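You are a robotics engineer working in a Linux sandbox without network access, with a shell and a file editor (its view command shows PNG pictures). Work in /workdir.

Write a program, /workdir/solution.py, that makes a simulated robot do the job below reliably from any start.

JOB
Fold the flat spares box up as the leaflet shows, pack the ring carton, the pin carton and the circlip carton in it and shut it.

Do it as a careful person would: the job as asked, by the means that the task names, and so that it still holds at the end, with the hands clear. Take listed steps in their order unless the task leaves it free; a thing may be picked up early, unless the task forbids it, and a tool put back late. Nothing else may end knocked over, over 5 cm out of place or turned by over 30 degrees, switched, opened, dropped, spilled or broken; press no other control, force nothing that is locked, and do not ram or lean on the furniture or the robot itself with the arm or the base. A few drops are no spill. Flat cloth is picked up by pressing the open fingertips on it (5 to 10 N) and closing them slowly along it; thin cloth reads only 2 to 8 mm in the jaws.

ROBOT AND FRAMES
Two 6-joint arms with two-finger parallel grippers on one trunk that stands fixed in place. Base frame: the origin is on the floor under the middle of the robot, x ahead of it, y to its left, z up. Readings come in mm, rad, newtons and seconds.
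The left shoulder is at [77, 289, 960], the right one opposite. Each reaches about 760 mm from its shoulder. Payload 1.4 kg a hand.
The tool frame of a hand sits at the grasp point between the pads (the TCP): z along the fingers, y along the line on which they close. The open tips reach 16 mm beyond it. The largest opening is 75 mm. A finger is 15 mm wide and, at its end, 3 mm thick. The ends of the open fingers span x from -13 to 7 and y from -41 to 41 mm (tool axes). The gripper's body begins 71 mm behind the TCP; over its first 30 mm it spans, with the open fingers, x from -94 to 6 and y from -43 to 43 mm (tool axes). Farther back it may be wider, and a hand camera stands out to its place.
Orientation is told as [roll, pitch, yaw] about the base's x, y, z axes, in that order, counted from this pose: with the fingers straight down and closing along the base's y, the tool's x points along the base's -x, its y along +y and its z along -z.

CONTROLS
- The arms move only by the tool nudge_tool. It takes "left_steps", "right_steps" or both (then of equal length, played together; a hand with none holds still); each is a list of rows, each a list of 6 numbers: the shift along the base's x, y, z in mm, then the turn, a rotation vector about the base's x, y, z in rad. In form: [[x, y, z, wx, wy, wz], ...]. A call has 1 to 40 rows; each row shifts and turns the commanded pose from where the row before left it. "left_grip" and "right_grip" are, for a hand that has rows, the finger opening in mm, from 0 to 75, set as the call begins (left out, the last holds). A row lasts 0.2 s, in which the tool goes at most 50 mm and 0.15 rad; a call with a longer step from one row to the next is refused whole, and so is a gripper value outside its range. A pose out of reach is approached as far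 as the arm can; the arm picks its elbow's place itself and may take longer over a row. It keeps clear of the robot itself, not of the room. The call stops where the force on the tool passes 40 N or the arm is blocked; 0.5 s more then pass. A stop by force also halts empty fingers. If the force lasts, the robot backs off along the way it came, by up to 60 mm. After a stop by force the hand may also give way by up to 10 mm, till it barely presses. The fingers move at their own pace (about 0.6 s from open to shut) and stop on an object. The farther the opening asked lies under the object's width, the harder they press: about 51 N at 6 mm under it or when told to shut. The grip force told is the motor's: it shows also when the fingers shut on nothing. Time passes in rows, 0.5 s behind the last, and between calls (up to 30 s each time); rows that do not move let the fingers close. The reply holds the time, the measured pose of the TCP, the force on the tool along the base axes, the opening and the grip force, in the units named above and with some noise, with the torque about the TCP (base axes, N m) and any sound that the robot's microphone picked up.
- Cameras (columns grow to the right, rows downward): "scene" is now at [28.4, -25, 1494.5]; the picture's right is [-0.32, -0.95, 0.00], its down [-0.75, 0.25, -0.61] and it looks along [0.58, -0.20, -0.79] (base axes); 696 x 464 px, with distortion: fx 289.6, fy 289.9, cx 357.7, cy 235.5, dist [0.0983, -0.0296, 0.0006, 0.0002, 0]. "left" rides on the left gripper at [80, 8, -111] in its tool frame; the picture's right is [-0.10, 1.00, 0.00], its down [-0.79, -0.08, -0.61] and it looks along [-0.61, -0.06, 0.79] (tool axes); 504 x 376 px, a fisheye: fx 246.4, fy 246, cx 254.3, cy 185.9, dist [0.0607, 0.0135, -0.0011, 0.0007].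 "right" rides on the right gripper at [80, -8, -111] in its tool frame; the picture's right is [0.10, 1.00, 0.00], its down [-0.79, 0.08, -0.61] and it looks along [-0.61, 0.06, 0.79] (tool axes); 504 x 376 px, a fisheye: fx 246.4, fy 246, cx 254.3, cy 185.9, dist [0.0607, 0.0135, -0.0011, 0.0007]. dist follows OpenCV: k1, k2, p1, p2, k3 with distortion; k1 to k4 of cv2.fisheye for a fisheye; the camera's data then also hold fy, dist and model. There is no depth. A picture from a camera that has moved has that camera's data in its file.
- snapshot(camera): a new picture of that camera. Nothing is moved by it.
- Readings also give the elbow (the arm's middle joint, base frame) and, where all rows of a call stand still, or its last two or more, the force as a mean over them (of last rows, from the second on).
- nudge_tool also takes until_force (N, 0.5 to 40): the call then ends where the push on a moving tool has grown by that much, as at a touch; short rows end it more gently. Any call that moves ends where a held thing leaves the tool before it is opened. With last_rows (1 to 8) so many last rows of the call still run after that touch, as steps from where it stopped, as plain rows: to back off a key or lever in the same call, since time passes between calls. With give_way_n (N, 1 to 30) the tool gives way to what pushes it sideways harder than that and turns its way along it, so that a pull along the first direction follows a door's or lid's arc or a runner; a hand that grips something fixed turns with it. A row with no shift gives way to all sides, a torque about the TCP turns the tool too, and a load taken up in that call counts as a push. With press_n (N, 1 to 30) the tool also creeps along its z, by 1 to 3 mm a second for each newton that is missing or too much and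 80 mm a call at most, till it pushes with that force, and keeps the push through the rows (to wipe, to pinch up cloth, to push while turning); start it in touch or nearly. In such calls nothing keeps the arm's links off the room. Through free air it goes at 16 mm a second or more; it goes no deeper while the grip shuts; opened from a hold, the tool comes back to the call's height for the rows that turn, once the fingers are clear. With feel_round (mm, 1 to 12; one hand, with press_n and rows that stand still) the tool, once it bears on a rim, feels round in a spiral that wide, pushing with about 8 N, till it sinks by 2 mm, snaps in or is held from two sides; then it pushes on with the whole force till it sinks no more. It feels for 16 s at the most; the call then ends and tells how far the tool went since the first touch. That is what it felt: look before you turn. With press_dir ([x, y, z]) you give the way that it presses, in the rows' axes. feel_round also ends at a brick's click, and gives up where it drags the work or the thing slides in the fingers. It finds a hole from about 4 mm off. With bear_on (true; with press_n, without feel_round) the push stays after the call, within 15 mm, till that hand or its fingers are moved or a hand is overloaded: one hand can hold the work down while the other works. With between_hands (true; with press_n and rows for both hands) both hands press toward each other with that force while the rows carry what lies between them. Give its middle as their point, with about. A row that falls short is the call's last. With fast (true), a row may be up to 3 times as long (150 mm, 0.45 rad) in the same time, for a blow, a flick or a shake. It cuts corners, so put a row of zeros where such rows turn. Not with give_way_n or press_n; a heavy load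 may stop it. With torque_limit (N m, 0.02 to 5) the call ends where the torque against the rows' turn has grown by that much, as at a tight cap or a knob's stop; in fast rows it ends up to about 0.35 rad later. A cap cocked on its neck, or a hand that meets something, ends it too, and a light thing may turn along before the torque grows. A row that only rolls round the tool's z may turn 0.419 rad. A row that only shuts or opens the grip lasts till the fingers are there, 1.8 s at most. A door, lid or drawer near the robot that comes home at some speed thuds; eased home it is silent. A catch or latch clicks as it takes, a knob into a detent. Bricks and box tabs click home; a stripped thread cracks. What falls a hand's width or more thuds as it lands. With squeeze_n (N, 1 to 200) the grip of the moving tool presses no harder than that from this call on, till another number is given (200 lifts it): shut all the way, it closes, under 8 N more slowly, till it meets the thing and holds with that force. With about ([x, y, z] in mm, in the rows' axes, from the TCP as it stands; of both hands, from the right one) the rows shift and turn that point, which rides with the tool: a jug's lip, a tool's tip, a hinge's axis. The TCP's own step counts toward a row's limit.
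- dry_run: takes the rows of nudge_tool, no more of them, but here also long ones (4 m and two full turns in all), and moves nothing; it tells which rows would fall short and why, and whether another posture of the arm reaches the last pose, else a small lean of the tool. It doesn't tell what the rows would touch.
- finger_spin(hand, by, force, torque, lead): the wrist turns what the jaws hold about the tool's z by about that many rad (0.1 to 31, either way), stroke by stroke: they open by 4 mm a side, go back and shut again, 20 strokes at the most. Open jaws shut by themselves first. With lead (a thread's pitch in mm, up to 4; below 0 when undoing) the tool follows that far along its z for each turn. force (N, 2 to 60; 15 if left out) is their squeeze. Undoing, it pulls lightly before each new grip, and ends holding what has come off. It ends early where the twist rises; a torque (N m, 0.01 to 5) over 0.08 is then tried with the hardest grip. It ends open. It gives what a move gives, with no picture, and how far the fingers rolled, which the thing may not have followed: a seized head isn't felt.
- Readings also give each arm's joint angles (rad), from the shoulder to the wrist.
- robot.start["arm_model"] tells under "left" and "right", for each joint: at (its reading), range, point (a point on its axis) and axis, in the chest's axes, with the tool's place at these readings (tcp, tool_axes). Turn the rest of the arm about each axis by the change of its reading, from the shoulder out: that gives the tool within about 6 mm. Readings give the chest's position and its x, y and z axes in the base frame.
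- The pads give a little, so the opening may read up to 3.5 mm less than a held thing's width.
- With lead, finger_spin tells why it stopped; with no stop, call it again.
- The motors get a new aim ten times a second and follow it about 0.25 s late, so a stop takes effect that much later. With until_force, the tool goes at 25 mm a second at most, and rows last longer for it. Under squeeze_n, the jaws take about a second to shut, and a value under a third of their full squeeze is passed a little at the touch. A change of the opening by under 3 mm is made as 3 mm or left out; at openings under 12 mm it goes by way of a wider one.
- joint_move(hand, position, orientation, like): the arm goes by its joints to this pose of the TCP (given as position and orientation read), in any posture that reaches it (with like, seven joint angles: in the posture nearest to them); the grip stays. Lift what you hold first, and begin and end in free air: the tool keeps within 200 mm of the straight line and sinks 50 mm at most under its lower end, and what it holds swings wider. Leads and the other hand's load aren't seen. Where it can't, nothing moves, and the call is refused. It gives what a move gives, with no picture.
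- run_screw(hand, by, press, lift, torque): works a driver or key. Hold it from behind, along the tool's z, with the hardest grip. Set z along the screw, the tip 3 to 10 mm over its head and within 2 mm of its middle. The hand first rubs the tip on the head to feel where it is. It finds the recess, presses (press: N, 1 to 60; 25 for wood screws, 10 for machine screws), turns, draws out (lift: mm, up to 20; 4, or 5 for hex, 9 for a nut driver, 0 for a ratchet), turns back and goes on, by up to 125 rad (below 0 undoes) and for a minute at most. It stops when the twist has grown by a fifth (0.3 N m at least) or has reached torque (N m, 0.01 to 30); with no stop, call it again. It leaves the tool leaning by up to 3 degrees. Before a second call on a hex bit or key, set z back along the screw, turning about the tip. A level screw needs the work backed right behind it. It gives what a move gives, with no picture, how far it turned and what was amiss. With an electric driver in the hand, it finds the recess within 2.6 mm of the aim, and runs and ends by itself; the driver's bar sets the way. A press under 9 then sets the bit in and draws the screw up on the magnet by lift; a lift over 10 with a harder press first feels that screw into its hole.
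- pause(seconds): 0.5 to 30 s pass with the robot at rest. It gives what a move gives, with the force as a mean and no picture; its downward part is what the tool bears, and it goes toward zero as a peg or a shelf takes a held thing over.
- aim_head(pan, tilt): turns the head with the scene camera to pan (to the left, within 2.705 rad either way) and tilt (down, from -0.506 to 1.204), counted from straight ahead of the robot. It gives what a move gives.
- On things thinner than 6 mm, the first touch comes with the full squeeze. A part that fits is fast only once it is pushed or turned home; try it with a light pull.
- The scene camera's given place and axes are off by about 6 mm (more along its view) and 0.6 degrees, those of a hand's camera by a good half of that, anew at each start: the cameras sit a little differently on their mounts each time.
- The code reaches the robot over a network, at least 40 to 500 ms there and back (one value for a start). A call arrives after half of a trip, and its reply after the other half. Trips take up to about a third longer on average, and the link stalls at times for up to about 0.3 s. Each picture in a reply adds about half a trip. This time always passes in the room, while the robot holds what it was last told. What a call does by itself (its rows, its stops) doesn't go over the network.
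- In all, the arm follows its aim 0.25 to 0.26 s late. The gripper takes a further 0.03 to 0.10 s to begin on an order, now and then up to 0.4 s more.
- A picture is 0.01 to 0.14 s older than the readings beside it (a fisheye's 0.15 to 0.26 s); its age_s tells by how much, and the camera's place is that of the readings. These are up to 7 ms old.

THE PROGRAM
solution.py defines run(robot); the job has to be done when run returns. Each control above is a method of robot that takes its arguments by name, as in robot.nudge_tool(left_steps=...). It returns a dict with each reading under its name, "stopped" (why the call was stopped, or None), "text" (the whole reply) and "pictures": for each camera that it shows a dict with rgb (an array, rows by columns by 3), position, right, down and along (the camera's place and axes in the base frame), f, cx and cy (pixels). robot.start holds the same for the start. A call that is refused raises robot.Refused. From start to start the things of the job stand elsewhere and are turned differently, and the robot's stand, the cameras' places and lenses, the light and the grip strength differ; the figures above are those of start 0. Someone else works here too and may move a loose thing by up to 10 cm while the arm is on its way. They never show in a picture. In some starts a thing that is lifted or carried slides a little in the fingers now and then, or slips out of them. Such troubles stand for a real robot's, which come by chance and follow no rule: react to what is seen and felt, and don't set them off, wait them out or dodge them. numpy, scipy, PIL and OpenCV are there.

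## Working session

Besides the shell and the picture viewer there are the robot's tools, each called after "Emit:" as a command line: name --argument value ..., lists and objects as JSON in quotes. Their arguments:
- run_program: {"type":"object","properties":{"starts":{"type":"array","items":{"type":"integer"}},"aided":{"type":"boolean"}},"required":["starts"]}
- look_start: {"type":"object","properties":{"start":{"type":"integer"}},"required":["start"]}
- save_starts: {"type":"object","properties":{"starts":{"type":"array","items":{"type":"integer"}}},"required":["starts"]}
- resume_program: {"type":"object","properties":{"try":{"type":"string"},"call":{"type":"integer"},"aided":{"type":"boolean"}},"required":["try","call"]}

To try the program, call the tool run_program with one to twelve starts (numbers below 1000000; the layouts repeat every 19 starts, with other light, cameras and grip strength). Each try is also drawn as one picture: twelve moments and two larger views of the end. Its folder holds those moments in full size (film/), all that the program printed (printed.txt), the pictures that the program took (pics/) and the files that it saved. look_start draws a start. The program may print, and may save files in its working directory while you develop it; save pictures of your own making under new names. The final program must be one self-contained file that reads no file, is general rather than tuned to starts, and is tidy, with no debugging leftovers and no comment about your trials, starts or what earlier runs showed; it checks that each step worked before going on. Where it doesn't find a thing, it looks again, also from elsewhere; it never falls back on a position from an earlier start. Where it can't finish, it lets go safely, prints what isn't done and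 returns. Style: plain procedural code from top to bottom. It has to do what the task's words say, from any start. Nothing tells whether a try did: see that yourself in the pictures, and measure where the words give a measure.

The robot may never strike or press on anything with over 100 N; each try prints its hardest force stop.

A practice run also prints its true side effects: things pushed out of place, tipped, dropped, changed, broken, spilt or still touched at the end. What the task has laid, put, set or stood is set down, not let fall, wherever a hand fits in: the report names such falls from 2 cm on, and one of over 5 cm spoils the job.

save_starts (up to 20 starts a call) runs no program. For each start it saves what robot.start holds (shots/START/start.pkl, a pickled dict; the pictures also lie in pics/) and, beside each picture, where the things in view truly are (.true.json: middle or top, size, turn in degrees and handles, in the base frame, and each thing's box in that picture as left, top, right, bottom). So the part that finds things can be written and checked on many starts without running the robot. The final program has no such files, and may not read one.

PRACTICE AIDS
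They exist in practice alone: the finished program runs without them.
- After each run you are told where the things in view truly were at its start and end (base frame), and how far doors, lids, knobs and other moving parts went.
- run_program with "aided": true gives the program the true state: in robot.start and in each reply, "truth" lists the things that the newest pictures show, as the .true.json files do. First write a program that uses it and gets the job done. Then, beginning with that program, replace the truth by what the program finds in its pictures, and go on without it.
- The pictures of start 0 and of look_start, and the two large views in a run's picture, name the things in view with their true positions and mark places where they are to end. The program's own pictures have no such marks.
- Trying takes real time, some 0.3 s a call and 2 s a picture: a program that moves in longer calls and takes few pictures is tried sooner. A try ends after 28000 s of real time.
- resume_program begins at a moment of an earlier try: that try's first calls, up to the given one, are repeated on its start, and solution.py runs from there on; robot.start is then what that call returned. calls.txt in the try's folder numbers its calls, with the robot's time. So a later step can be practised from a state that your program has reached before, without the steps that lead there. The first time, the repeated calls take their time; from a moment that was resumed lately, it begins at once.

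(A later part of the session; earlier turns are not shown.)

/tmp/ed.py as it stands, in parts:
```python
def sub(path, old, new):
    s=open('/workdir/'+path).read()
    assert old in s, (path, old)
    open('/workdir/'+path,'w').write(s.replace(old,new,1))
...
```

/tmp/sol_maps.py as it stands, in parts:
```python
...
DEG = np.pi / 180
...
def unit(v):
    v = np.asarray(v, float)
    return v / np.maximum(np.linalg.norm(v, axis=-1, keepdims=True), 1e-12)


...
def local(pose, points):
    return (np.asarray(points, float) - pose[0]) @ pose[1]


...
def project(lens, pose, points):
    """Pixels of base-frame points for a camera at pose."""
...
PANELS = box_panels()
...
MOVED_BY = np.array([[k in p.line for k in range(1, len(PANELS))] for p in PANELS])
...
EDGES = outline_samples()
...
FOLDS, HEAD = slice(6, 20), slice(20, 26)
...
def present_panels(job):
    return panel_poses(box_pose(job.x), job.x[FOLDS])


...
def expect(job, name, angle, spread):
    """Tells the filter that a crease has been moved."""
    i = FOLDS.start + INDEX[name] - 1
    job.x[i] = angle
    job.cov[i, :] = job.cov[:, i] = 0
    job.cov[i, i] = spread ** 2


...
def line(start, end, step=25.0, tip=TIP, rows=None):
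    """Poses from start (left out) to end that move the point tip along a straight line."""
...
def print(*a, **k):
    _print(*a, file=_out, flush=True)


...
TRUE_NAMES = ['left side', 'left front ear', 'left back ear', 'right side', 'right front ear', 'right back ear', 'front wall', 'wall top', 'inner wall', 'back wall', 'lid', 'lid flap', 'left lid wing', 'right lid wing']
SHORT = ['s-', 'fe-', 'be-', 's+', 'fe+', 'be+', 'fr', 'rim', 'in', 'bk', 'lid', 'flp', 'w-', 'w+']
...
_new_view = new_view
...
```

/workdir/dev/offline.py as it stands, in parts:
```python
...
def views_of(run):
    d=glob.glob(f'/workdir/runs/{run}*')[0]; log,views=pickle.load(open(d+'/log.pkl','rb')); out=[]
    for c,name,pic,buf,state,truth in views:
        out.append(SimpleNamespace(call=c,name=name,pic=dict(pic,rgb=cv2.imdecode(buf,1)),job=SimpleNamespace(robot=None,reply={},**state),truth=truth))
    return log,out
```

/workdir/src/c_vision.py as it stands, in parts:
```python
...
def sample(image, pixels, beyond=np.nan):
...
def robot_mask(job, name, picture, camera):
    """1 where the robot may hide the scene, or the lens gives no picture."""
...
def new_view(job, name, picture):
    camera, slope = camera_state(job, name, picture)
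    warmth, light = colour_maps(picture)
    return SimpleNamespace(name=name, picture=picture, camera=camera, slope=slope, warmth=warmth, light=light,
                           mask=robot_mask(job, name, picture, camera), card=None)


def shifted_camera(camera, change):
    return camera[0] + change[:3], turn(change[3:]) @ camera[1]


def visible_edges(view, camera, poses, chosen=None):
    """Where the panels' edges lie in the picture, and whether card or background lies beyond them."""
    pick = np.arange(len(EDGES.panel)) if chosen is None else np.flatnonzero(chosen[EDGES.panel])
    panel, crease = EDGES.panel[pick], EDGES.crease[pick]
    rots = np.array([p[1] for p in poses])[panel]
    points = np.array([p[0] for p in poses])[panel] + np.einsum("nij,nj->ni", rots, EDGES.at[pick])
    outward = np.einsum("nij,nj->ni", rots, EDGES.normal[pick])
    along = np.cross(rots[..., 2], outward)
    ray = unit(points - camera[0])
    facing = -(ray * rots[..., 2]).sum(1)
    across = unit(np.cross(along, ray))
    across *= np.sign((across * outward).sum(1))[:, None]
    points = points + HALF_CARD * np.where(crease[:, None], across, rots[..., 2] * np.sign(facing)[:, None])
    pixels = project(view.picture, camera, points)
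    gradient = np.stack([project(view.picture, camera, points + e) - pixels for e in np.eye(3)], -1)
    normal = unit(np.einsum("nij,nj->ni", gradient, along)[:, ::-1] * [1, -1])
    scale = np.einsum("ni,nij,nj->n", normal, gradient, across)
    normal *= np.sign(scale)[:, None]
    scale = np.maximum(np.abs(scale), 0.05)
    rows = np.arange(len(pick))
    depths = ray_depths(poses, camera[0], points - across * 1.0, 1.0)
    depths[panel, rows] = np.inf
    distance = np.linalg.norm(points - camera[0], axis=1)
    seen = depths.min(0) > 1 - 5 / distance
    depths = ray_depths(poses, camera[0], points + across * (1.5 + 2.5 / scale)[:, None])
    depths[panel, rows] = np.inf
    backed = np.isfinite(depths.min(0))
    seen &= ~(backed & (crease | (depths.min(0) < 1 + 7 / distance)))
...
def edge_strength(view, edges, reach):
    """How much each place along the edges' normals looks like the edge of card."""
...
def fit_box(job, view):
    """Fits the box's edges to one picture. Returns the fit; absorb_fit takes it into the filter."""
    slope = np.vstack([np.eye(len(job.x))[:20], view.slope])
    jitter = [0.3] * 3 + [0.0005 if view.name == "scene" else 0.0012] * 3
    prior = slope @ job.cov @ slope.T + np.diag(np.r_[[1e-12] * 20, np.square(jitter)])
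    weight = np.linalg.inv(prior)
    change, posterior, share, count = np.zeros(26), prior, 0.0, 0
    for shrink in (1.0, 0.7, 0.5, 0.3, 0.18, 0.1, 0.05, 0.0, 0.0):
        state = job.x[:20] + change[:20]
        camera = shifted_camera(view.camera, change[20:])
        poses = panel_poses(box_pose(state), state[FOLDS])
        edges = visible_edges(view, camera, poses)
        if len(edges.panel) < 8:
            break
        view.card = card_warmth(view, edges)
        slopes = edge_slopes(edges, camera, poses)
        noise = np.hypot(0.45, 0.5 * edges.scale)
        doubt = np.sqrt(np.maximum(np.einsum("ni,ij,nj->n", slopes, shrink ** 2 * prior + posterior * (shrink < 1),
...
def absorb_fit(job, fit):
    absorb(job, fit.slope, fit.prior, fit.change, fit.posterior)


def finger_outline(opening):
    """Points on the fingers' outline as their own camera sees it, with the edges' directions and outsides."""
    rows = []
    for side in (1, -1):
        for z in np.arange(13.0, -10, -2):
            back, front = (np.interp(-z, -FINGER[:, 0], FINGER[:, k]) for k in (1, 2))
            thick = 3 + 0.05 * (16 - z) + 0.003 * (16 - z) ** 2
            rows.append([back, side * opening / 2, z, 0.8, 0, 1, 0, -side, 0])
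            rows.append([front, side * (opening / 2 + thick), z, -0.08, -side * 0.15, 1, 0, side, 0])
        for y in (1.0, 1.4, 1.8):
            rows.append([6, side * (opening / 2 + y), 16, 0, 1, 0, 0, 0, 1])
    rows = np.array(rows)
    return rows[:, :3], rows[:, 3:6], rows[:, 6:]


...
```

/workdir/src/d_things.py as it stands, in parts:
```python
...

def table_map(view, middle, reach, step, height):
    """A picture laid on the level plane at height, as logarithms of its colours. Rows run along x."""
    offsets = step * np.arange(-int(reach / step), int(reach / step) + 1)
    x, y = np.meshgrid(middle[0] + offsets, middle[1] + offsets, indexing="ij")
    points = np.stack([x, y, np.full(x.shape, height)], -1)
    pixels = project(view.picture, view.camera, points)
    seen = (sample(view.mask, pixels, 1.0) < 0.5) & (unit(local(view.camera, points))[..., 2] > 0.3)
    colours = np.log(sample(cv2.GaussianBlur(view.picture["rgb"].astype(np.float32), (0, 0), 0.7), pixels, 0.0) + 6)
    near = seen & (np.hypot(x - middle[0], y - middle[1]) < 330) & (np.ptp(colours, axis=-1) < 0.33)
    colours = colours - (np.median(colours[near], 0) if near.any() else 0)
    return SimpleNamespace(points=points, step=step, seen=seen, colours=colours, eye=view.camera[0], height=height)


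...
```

View /workdir/pics/m.png

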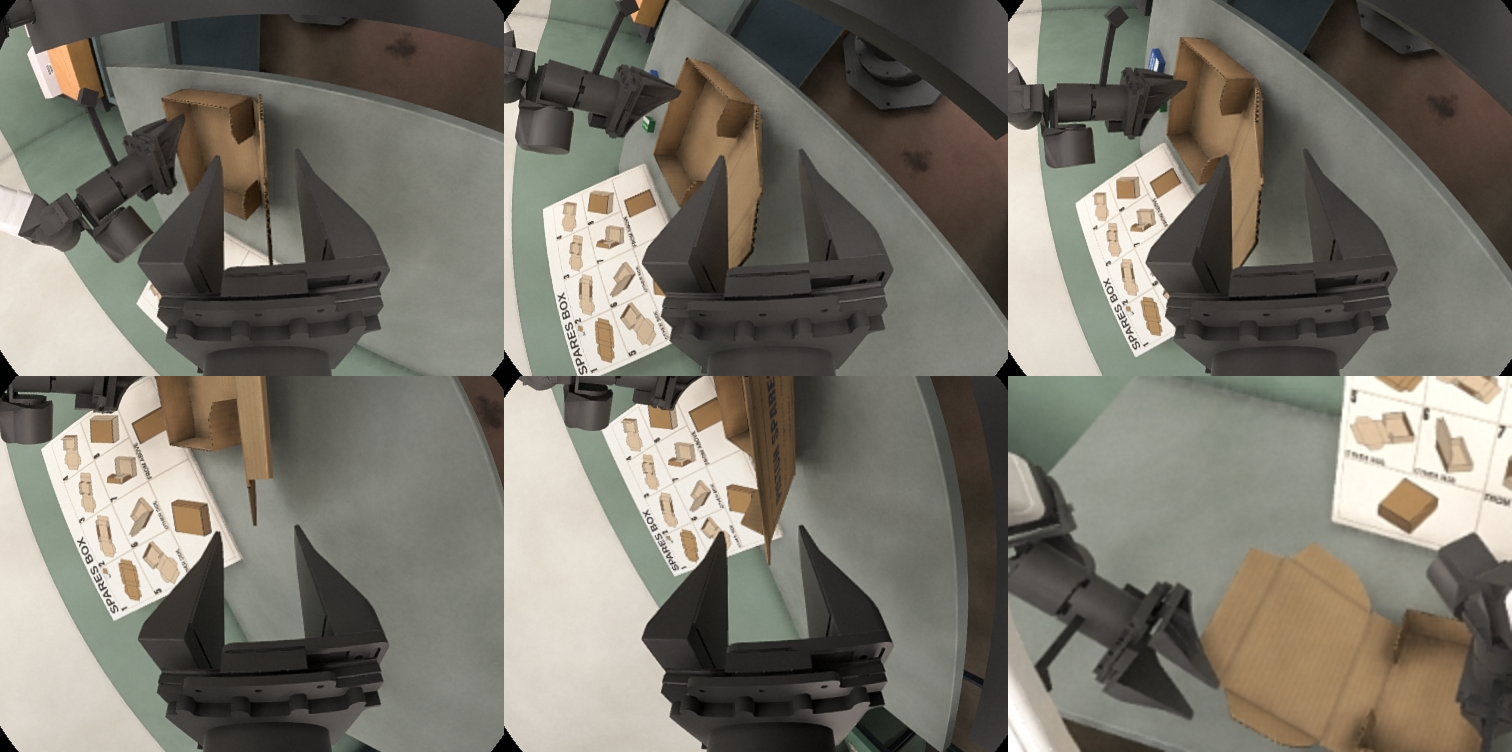

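```bash
cd /workdir; grep -l -i wing runs/0[456]*/out.txt | tail -12; for f in $(grep -l -i 'wing' runs/0[456]*/out.txt | tail -6); do echo "== $f"; grep -i -E 'wing|w-|w\+' $f | head -8 | cut -c1-200; done; grep -h -i 'slant' dev/*.py dev/src_old2/*.py | grep -i wing | cut -c1-220 | head
```

```text
runs/045_start4/out.txt
runs/046_start4/out.txt
runs/050_start4/out.txt
runs/053_start4/out.txt
runs/054_start4/out.txt
runs/057_start4/out.txt
runs/058_start4/out.txt
runs/065_start4/out.txt
runs/066_start4/out.txt
== runs/053_start4/out.txt
--- wingm at call 373, clock 801
  File "solution.py", line 1922, in wing
== runs/054_start4/out.txt
--- wingm at call 371, clock 799
  File "solution.py", line 1925, in wing
== runs/057_start4/out.txt
    DEV_STEPS = [('backears', backears), ('lidset', lidset), ('lidlift', lidlift), ('turn', lambda job: shift_box(job, 425, 130, 50 * DEG)), ('wingm', lambda job: wing(job, -1)), ('wingp', lambda job:
== runs/058_start4/out.txt
--- wingm at call 394, clock 841
   plan left cost 0.82 total 0.85 at (array([-117.,  219.]), -10, np.int64(0), {'back': 57, 'wing-': 148}) z [-17. -47. -87.] x [ 98.  -8. -15.] hold [  0. -68.] [0. 0. 0.]
    [-0.2  0.8  0.9] [ 0.1 -0.1 -1.3] 2.4 bk 58 lid 19 w- 44
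    [-1.6  0.2  1.1] [ 0.  -0.1 -1. ] 2.4 bk 58 lid 19 w- 95
    [-8.6 -0.4  1.4] [ 0.   0.3 -5.2] 3.6 bk 57 lid 14 flp -19 w- 137
   held bk 57 lid 14 flp -19 w- 137
   back bk 57 lid 14 flp -7 w- 86
 411 l 0.99/71 box 423 131 740.6 y50.8 (418 137 y52) lid 14 flp -7 w- 79
== runs/065_start4/out.txt
--- wingm at call 394, clock 841
   plan left cost 0.19 total 0.19 at (array([-124.,  221.]), 0, np.int64(0), {'back': 43, 'wing-': 157}) z [ -0. -46. -89.] x [100.  -0.  -0.] hold [  0. -68.] [0. 0. 0.]
    [ 0.2  1.1 -0.6] [ 0.6 -0.3 -1.3] 2.4 be- 91 lid 21 w- 47
    [ 0.2  0.7 -0.2] [ 0.6 -0.3 -0.7] 2.4 be- 91 lid 20 w- 101
    [-0.9  1.8 -1.3] [ 0.5 -1.  -2. ] 2.4 be- 91 lid 19 flp -20 w- 154
   held be- 91 bk 43 lid 19 flp -20 w- 154
   back be- 91 be+ 90 bk 43 lid 20 flp -8 w- 91
 413 l 0.83/155 box 453 128 740.8 y53.4 (446 133 y54) be- 91 be+ 90 bk 42 lid 20 flp -8 w- 89
== runs/066_start4/out.txt
--- wingp at call 413, clock 875
   plan left cost 0.12 total 0.12 at (array([122., 220.]), 0, np.int64(1), {'back': 42, 'wing+': 157}) z [ -0. -47. -88.] x [-100.    0.   -0.] hold [  0. -68.] [0. 0. 0.]
    [ 1.5 -3.1  0.3] [-0.3  0.1  1.3] 1.9 be- 91 be+ 90 lid 19 flp -8 w+ 48
    [-2.4 -2.4  0.4] [-0.4  1.1  1.4] 2.2 be- 91 be+ 90 lid 19 flp -8 w+ 101
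    [-2.8 -0.1 -1.2] [-0.1  1.8  1.8] 2.2 be- 91 be+ 90 lid 20 flp -19 w+ 154
   held be+ 90 bk 40 lid 20 flp -20 w+ 156
   back be- 91 be+ 90 bk 40 lid 21 flp -9 w+ 92
 428 l 0.84/196 box 452 129 740.8 y52.6 (447 136 y53) be- 91 be+ 90 lid 20 flp -9 w+ 90
```

```bash
cd /workdir; cat > /tmp/e1.py <<'E'
exec(open('/workdir/dev/ed.py').read())
import inspect; print(inspect.getsource(sub) if 0 else open('/workdir/dev/ed.py').read())
E
python3 /tmp/e1.py; cat dev/maps.py; sed -n 75,149p src/d_things.py
```

```text
def sub(path, old, new):
    s=open('/workdir/'+path).read()
    assert old in s, (path, old)
    open('/workdir/'+path,'w').write(s.replace(old,new,1))
def rep(path, a, b, new):
    s=open('/workdir/'+path).read(); i=s.index(a); j=s.index(b,i+1) if b else len(s)
    open('/workdir/'+path,'w').write(s[:i]+new+s[j:])

exec(open('/workdir/dev/offline.py').read())
job=make(4); job.cartons={}; job.leaflet=(np.array([3000.,0,0]),np.eye(3))
def setf(**k):
    for n,a in k.items(): expect(job,PANELS[1+SHORT.index(n.replace('M','-').replace('P','+'))].name,a*DEG,DEG)
moves=[]
def add(name,m): moves.append((name,m,job.x.copy(),job.locked))
add('liftM',side_move(job,-1)); add('liftP',side_move(job,1))
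setf(sM=18,sP=18); add('lift2M',side_move(job,-1)); add('lift2P',side_move(job,1))
setf(sM=50,sP=50); add('strM',side_move(job,-1)); add('strP',side_move(job,1))
setf(sM=78,sP=78); add('feM',ear_move(job,'front',-1,0)); setf(feM=76); add('feP',ear_move(job,'front',1,0)); setf(feP=76); add('beM',ear_move(job,'back',-1,0)); setf(beM=76); add('beP',ear_move(job,'back',1,0)); setf(beP=76)
add('front',front_move(job)); setf(fr=28,rim=8); add('roll',roll_move(job))
setf(fr=90,rim=81,sM=89,sP=89,feM=90,feP=90,**{'in':98}); job.locked=True
add('bkeM',back_ear_move(job,-1)); add('bkeP',back_ear_move(job,1)); setf(beM=90,beP=90)
add('lidedge',lid_edge_move(job)); setf(lid=17,bk=3); add('back',back_move(job)); setf(lid=20,bk=44)
add('wingM',wing_move(job,-1)); setf(wM=89); add('wingP',wing_move(job,1)); setf(wP=89); add('flap',flap_move(job)); setf(flp=57)
add('shut',SimpleNamespace(planner=plan_shut))
def rate(k,stand):
    name,m,x,job.locked=moves[k]; job.x=x.copy(); job.x[STAND]=stand*np.array([1,1,DEG]); return m.planner(job,m)
if __name__=='__main__' and len(sys.argv)>1: exec(sys.argv[1])
    foot = patches[np.linalg.norm(patches - job.x[:3], axis=1).argmin()]
    yaw = heading_of(foot)
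    for height, reach, span, step in ((200, 260, 48, 4), (200, 100, 15, 3), (40, 40, 6, 1)):
        sheet = np.array([[z * np.tan(LEAFLET_LEAN), y, z] for y in (-LEAFLET_HALF, LEAFLET_HALF) for z in (0, height)])
        yaws = yaw + np.arange(-span, span + 1, step) * DEG
        score, x, y, yaw = match_shape(chart, white, [sheet], foot, reach, yaws, 10 + height / 7)
        foot = np.array([x, y, table_height(job)])
    if score > 0.3:
        job.leaflet = foot, spin(2, yaw)
    return score > 0.3


def find_table(job, view):
    """Notes where the table's top is seen, or is covered by the blank."""
    chart = table_map(view, job.x, 620, 5.0, table_height(job))
    plain = chart.seen & (np.ptp(chart.colours, axis=-1) < 0.13) & (np.abs(chart.colours.mean(-1)) < 0.45)
    beyond = np.min([outside(panel, local(box_pose(job.x), chart.points)) for panel in PANELS], 0)
    depth = cv2.distanceTransform((beyond < 1).astype(np.uint8), cv2.DIST_L2, 3) * chart.step
    top = cv2.morphologyEx((plain | (depth > 30)).astype(np.uint8), cv2.MORPH_CLOSE, np.ones((21, 21), np.uint8))
    job.table = chart.points[0, 0, :2], chart.step, top.astype(np.float32)


def on_table(job, points):
    origin, step, top = job.table
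    return sample(top, (points[..., 1::-1] - origin[::-1]) / step, 0.0) > 0.5


def carton_likeness(chart, name):
    channel, other, margin = CARTON_COLOUR[name]
    colours = chart.colours
    return np.minimum(soft(colours[..., channel] - colours[..., other] - margin, 0.1),
                      soft(colours[..., channel] - colours[..., 3 - channel - other] - 0.08, 0.08))


def find_carton(job, view, name, near, reach):
    """Searches a view for a carton within reach of a point. Notes its pose, and tells whether it was seen."""
    size = CARTON_SIZE[name]
    top = table_height(job) + size[2]
    chart = table_map(view, near, reach + 60, 2.0, top - 4)
    coloured = cv2.blur(((carton_likeness(chart, name) > 0) & chart.seen).astype(np.float32), (21, 21)) * 42 ** 2
    coloured *= np.linalg.norm(chart.points[..., :2] - near[:2], axis=-1) < reach
    coloured *= (local(job.leaflet, chart.points)[..., 0] < 150) & (leaflet_gaps(job, chart.points) > 0)
    if coloured.max() < 160:
        return False
    middle = chart.points.reshape(-1, 3)[coloured.argmax()]
    chart = table_map(view, middle, 110, 1.0, top)
    label = soft(chart.colours.min(-1) - 0.2, 0.08)
    likeness = np.maximum(carton_likeness(chart, name), label)
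    score, x, y, yaw = match_shape(chart, likeness, [CARTON_POINTS * size - [0, 0, size[2] / 2]], chart.points[110, 110], 32,
                                   np.arange(0, 180, 3) * DEG, 6)
    if score > 0.3:
        job.cartons[name] = np.array([x, y, top - size[2] / 2]), spin(2, yaw)
    return score > 0.3


def block_gaps(pose, half, points):
    return np.linalg.norm(np.maximum(np.abs(local(pose, points)) - half, 0), axis=-1)


def leaflet_gaps(job, points):
    """Distances from the leaning leaflet, and from the wall that may stand behind it."""
    x, y, z = np.moveaxis(local(job.leaflet, points), -1, 0)
    beyond = np.maximum([z * np.sin(LEAFLET_LEAN) - x * np.cos(LEAFLET_LEAN), np.abs(y) - LEAFLET_HALF, z - LEAFLET_HEIGHT], 0)
    return np.minimum(np.linalg.norm(beyond, axis=0), 225 - x)


def thing_gaps(job, points):
    """Distances from the leaflet and the cartons that are not packed."""
    gaps = leaflet_gaps(job, points) - 4
    for name, pose in job.cartons.items():
        if name not in job.packed:
            gaps = np.minimum(gaps, block_gaps(pose, CARTON_SIZE[name] / 2, points))
    return gaps
```

```bash
cd /workdir; cat > /tmp/e1.py <<'E'
exec(open('/workdir/dev/ed.py').read())
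sub('src/c_vision.py','''camera=camera, slope=slope, warmth=warmth, light=light,
                           mask=robot_mask(job, name, picture, camera), card=None)''','''camera=camera, slope=slope, state=job.x.copy(), warmth=warmth,
                           light=light, mask=robot_mask(job, name, picture, camera), card=0.45, good=False)''')
sub('src/c_vision.py','''def visible_edges(view, camera, poses, chosen=None):
    """Where the panels' edges lie in the picture, and whether card or background lies beyond them."""
    pick = np.arange(len(EDGES.panel)) if chosen is None else np.flatnonzero(chosen[EDGES.panel])
    panel, crease = EDGES.panel[pick], EDGES.crease[pick]
    rots = np.array([p[1] for p in poses])[panel]
    points = np.array([p[0] for p in poses])[panel] + np.einsum("nij,nj->ni", rots, EDGES.at[pick])
    outward = np.einsum("nij,nj->ni", rots, EDGES.normal[pick])
''','''def view_camera(job, view):
    """The camera's pose for a view, by all that is known now."""
    return shifted_camera(view.camera, view.slope @ (job.x - view.state))


def visible_edges(view, camera, poses):
    """Where the panels' edges lie in the picture, and whether card or background lies beyond them."""
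    panel, crease = EDGES.panel, EDGES.crease
    rots = np.array([p[1] for p in poses])[panel]
    points = np.array([p[0] for p in poses])[panel] + np.einsum("nij,nj->ni", rots, EDGES.at)
    outward = np.einsum("nij,nj->ni", rots, EDGES.normal)
''')
sub('src/c_vision.py','rows = np.arange(len(pick))','rows = np.arange(len(panel))')
sub('src/c_vision.py','camera = shifted_camera(view.camera, change[20:])','camera = shifted_camera(view_camera(job, view), change[20:])')
sub('src/c_vision.py','''def finger_outline(''','''def edge_support(job, view):
    """For each panel, by how much the edges that a view shows where they are expected outweigh those it does not."""
    edges = visible_edges(view, view_camera(job, view), present_panels(job))
    shown = edge_strength(view, edges, 1.5)[1].max(1, initial=0)
    votes = np.where(edges.backed, 0.6, 1) * (np.minimum(shown / 0.12, 1) - 0.55) * np.clip(2 * edges.scale, 0.4, 1)
    return np.bincount(edges.panel, votes, len(PANELS))


def fit_views(job, views):
    """Corrects the filter by each view that the box fits. Returns the support that the panels then have."""
    for view in views:
        fit = fit_box(job, view)
        view.good = fit.count >= 25 and fit.share > 0.5
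        if view.good:
            absorb_fit(job, fit)
    return sum(edge_support(job, view) for view in views)


def finger_outline(''')
sub('src/d_things.py','''def table_map(view, middle, reach, step, height):''','''def table_map(job, view, middle, reach, step, height):''')
s=open('/workdir/src/d_things.py').read()
s=s.replace('table_map(view,','table_map(job, view,').replace('''    pixels = project(view.picture, view.camera, points)
    seen = (sample(view.mask, pixels, 1.0) < 0.5) & (unit(local(view.camera, points))''','''    camera = view_camera(job, view)
    pixels = project(view.picture, camera, points)
    seen = (sample(view.mask, pixels, 1.0) < 0.5) & (unit(local(camera, points))''').replace('eye=view.camera[0]','eye=camera[0]')
open('/workdir/src/d_things.py','w').write(s)
E
python3 /tmp/e1.py; ./build.py all; cat > /tmp/v5.py <<'E'
exec(open('/workdir/dev/offline.py').read())
import time
log,V=views_of('073')
for a,b,c in zip(V,V[1:],V[2:]):
    if not(b.name=='scene' and a.call+2==c.call): continue
    job=a.job; sp=np.sqrt(np.diag(job.cov)[FOLDS])/DEG
    if sp.max()<13: continue
    truth={**a.truth,**c.truth}; t=np.array([truth.get(n,{}).get('now',np.nan) for n in TRUE_NAMES])
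    for k in np.flatnonzero(sp>13):
      if np.isnan(t[k]) or (job.locked and k<9 and k not in (2,5)): continue
      for j in PANELS[k+1].line[:-1]: job.cov[5+j,5+j]+=(8*DEG)**2
      views=[_new_view(job,v.name,v.pic) for v in (c,a,b)]
      res=[]; t0=time.time()
      for ang in np.arange(-12,121,12):
        tr_=SimpleNamespace(**vars(job)); tr_.x=job.x.copy(); tr_.cov=job.cov.copy(); expect(tr_,PANELS[k+1].name,ang*DEG,7*DEG)
        s=fit_views(tr_,views); res.append((s.sum(),tr_.x[FOLDS][k]/DEG,s[MOVED_BY[:,k]].sum(),np.sqrt(tr_.cov[6+k,6+k])/DEG))
      res.sort(reverse=True); other=[r for r in res if abs(r[1]-res[0][1])>10][0]
      print(c.call,SHORT[k],'true %.0f best %.0f±%.1f tot %.0f own %.1f | 2nd %.0f margin %.1f own %.1f  %.1fs'%(t[k],res[0][1],res[0][3],res[0][0],res[0][2],other[1],res[0][0]-other[0],other[2],time.time()-t0))
E
python3 /tmp/v5.py
```

```text
47 s+ true 17 best 16±1.1 tot 116 own 45.8 | 2nd 85 margin 67.9 own -20.7  1.1s
62 s+ true 50 best 47±1.3 tot 113 own 43.8 | 2nd 34 margin 37.2 own 6.9  1.1s
77 s+ true 80 best 76±0.8 tot 116 own 57.8 | 2nd 43 margin 78.2 own -17.0  1.1s
98 s- true 17 best 17±0.9 tot 106 own 41.4 | 2nd 2 margin 37.6 own 12.2  1.1s
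112 s- true 47 best 45±1.0 tot 89 own 42.1 | 2nd 93 margin 68.1 own -12.6  1.1s
125 s- true 78 best 75±1.2 tot 83 own 31.7 | 2nd 107 margin 47.3 own -6.3  1.1s
140 fe- true 7 best 5±1.7 tot 82 own 3.0 | 2nd 47 margin 0.3 own -2.2  1.1s
157 fe- true 80 best 84±2.0 tot 96 own 13.8 | 2nd 119 margin 14.8 own 3.3  1.1s
175 fe+ true 75 best 79±0.9 tot 114 own 7.9 | 2nd 69 margin 3.7 own 4.1  1.2s
190 be- true 0 best -1±1.0 tot 141 own 9.4 | 2nd 13 margin 2.7 own 1.4  1.2s
203 be- true 23 best 22±1.5 tot 105 own 9.4 | 2nd 5 margin 10.5 own -2.1  1.1s
219 be- true 70 best 69±0.9 tot 127 own 17.3 | 2nd 102 margin 12.1 own 7.4  1.1s
233 be+ true 80 best 82±1.2 tot 121 own 11.0 | 2nd 36 margin 16.0 own -2.3  1.1s
246 s- true 78 best 79±0.7 tot 75 own 38.8 | 2nd 96 margin 40.8 own 0.1  1.1s
259 s+ true 80 best 77±0.9 tot 87 own 29.9 | 2nd 98 margin 21.5 own 12.1  1.1s
280 fr true 6 best 6±0.7 tot 97 own 47.3 | 2nd 84 margin 85.4 own -10.8  1.1s
300 fr true 25 best 26±0.7 tot 95 own 42.8 | 2nd 70 margin 64.4 own -17.0  1.1s
360 be- true 91 best 92±1.0 tot 144 own 10.2 | 2nd 116 margin 11.6 own -1.3  1.1s
376 be+ true 91 best 89±2.2 tot 106 own 5.5 | 2nd 102 margin 1.8 own 3.0  1.1s
394 lid true 17 best 19±1.1 tot 207 own 103.9 | 2nd 72 margin 146.3 own -40.2  1.2s
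410 bk true 44 best 39±1.3 tot 150 own 56.5 | 2nd 22 margin 50.5 own 17.3  1.3s
410 lid true 12 best 17±2.2 tot 154 own 45.7 | 2nd 39 margin 87.5 own -13.6  1.2s
483 w- true 82 best 91±1.2 tot 174 own 17.3 | 2nd 81 margin 7.8 own 13.5  1.4s
516 w+ true 89 best 83±1.7 tot 219 own 20.4 | 2nd 65 margin 31.1 own -7.4  1.4s
551 lid true 13 best 14±1.3 tot 199 own 60.7 | 2nd 50 margin 73.1 own 0.2  1.4s
551 flp true 56 best 46±1.9 tot 202 own 25.4 | 2nd 73 margin 13.4 own 18.9  1.4s
689 bk true 88 best 92±0.7 tot 159 own 64.5 | 2nd 72 margin 59.5 own 6.2  1.3s
689 lid true 94 best 87±0.6 tot 158 own 52.4 | 2nd 102 margin 15.9 own 29.0  1.3s
689 flp true 86 best 120±7.0 tot 171 own 19.7 | 2nd 108 margin 0.4 own 19.8  1.3s
```

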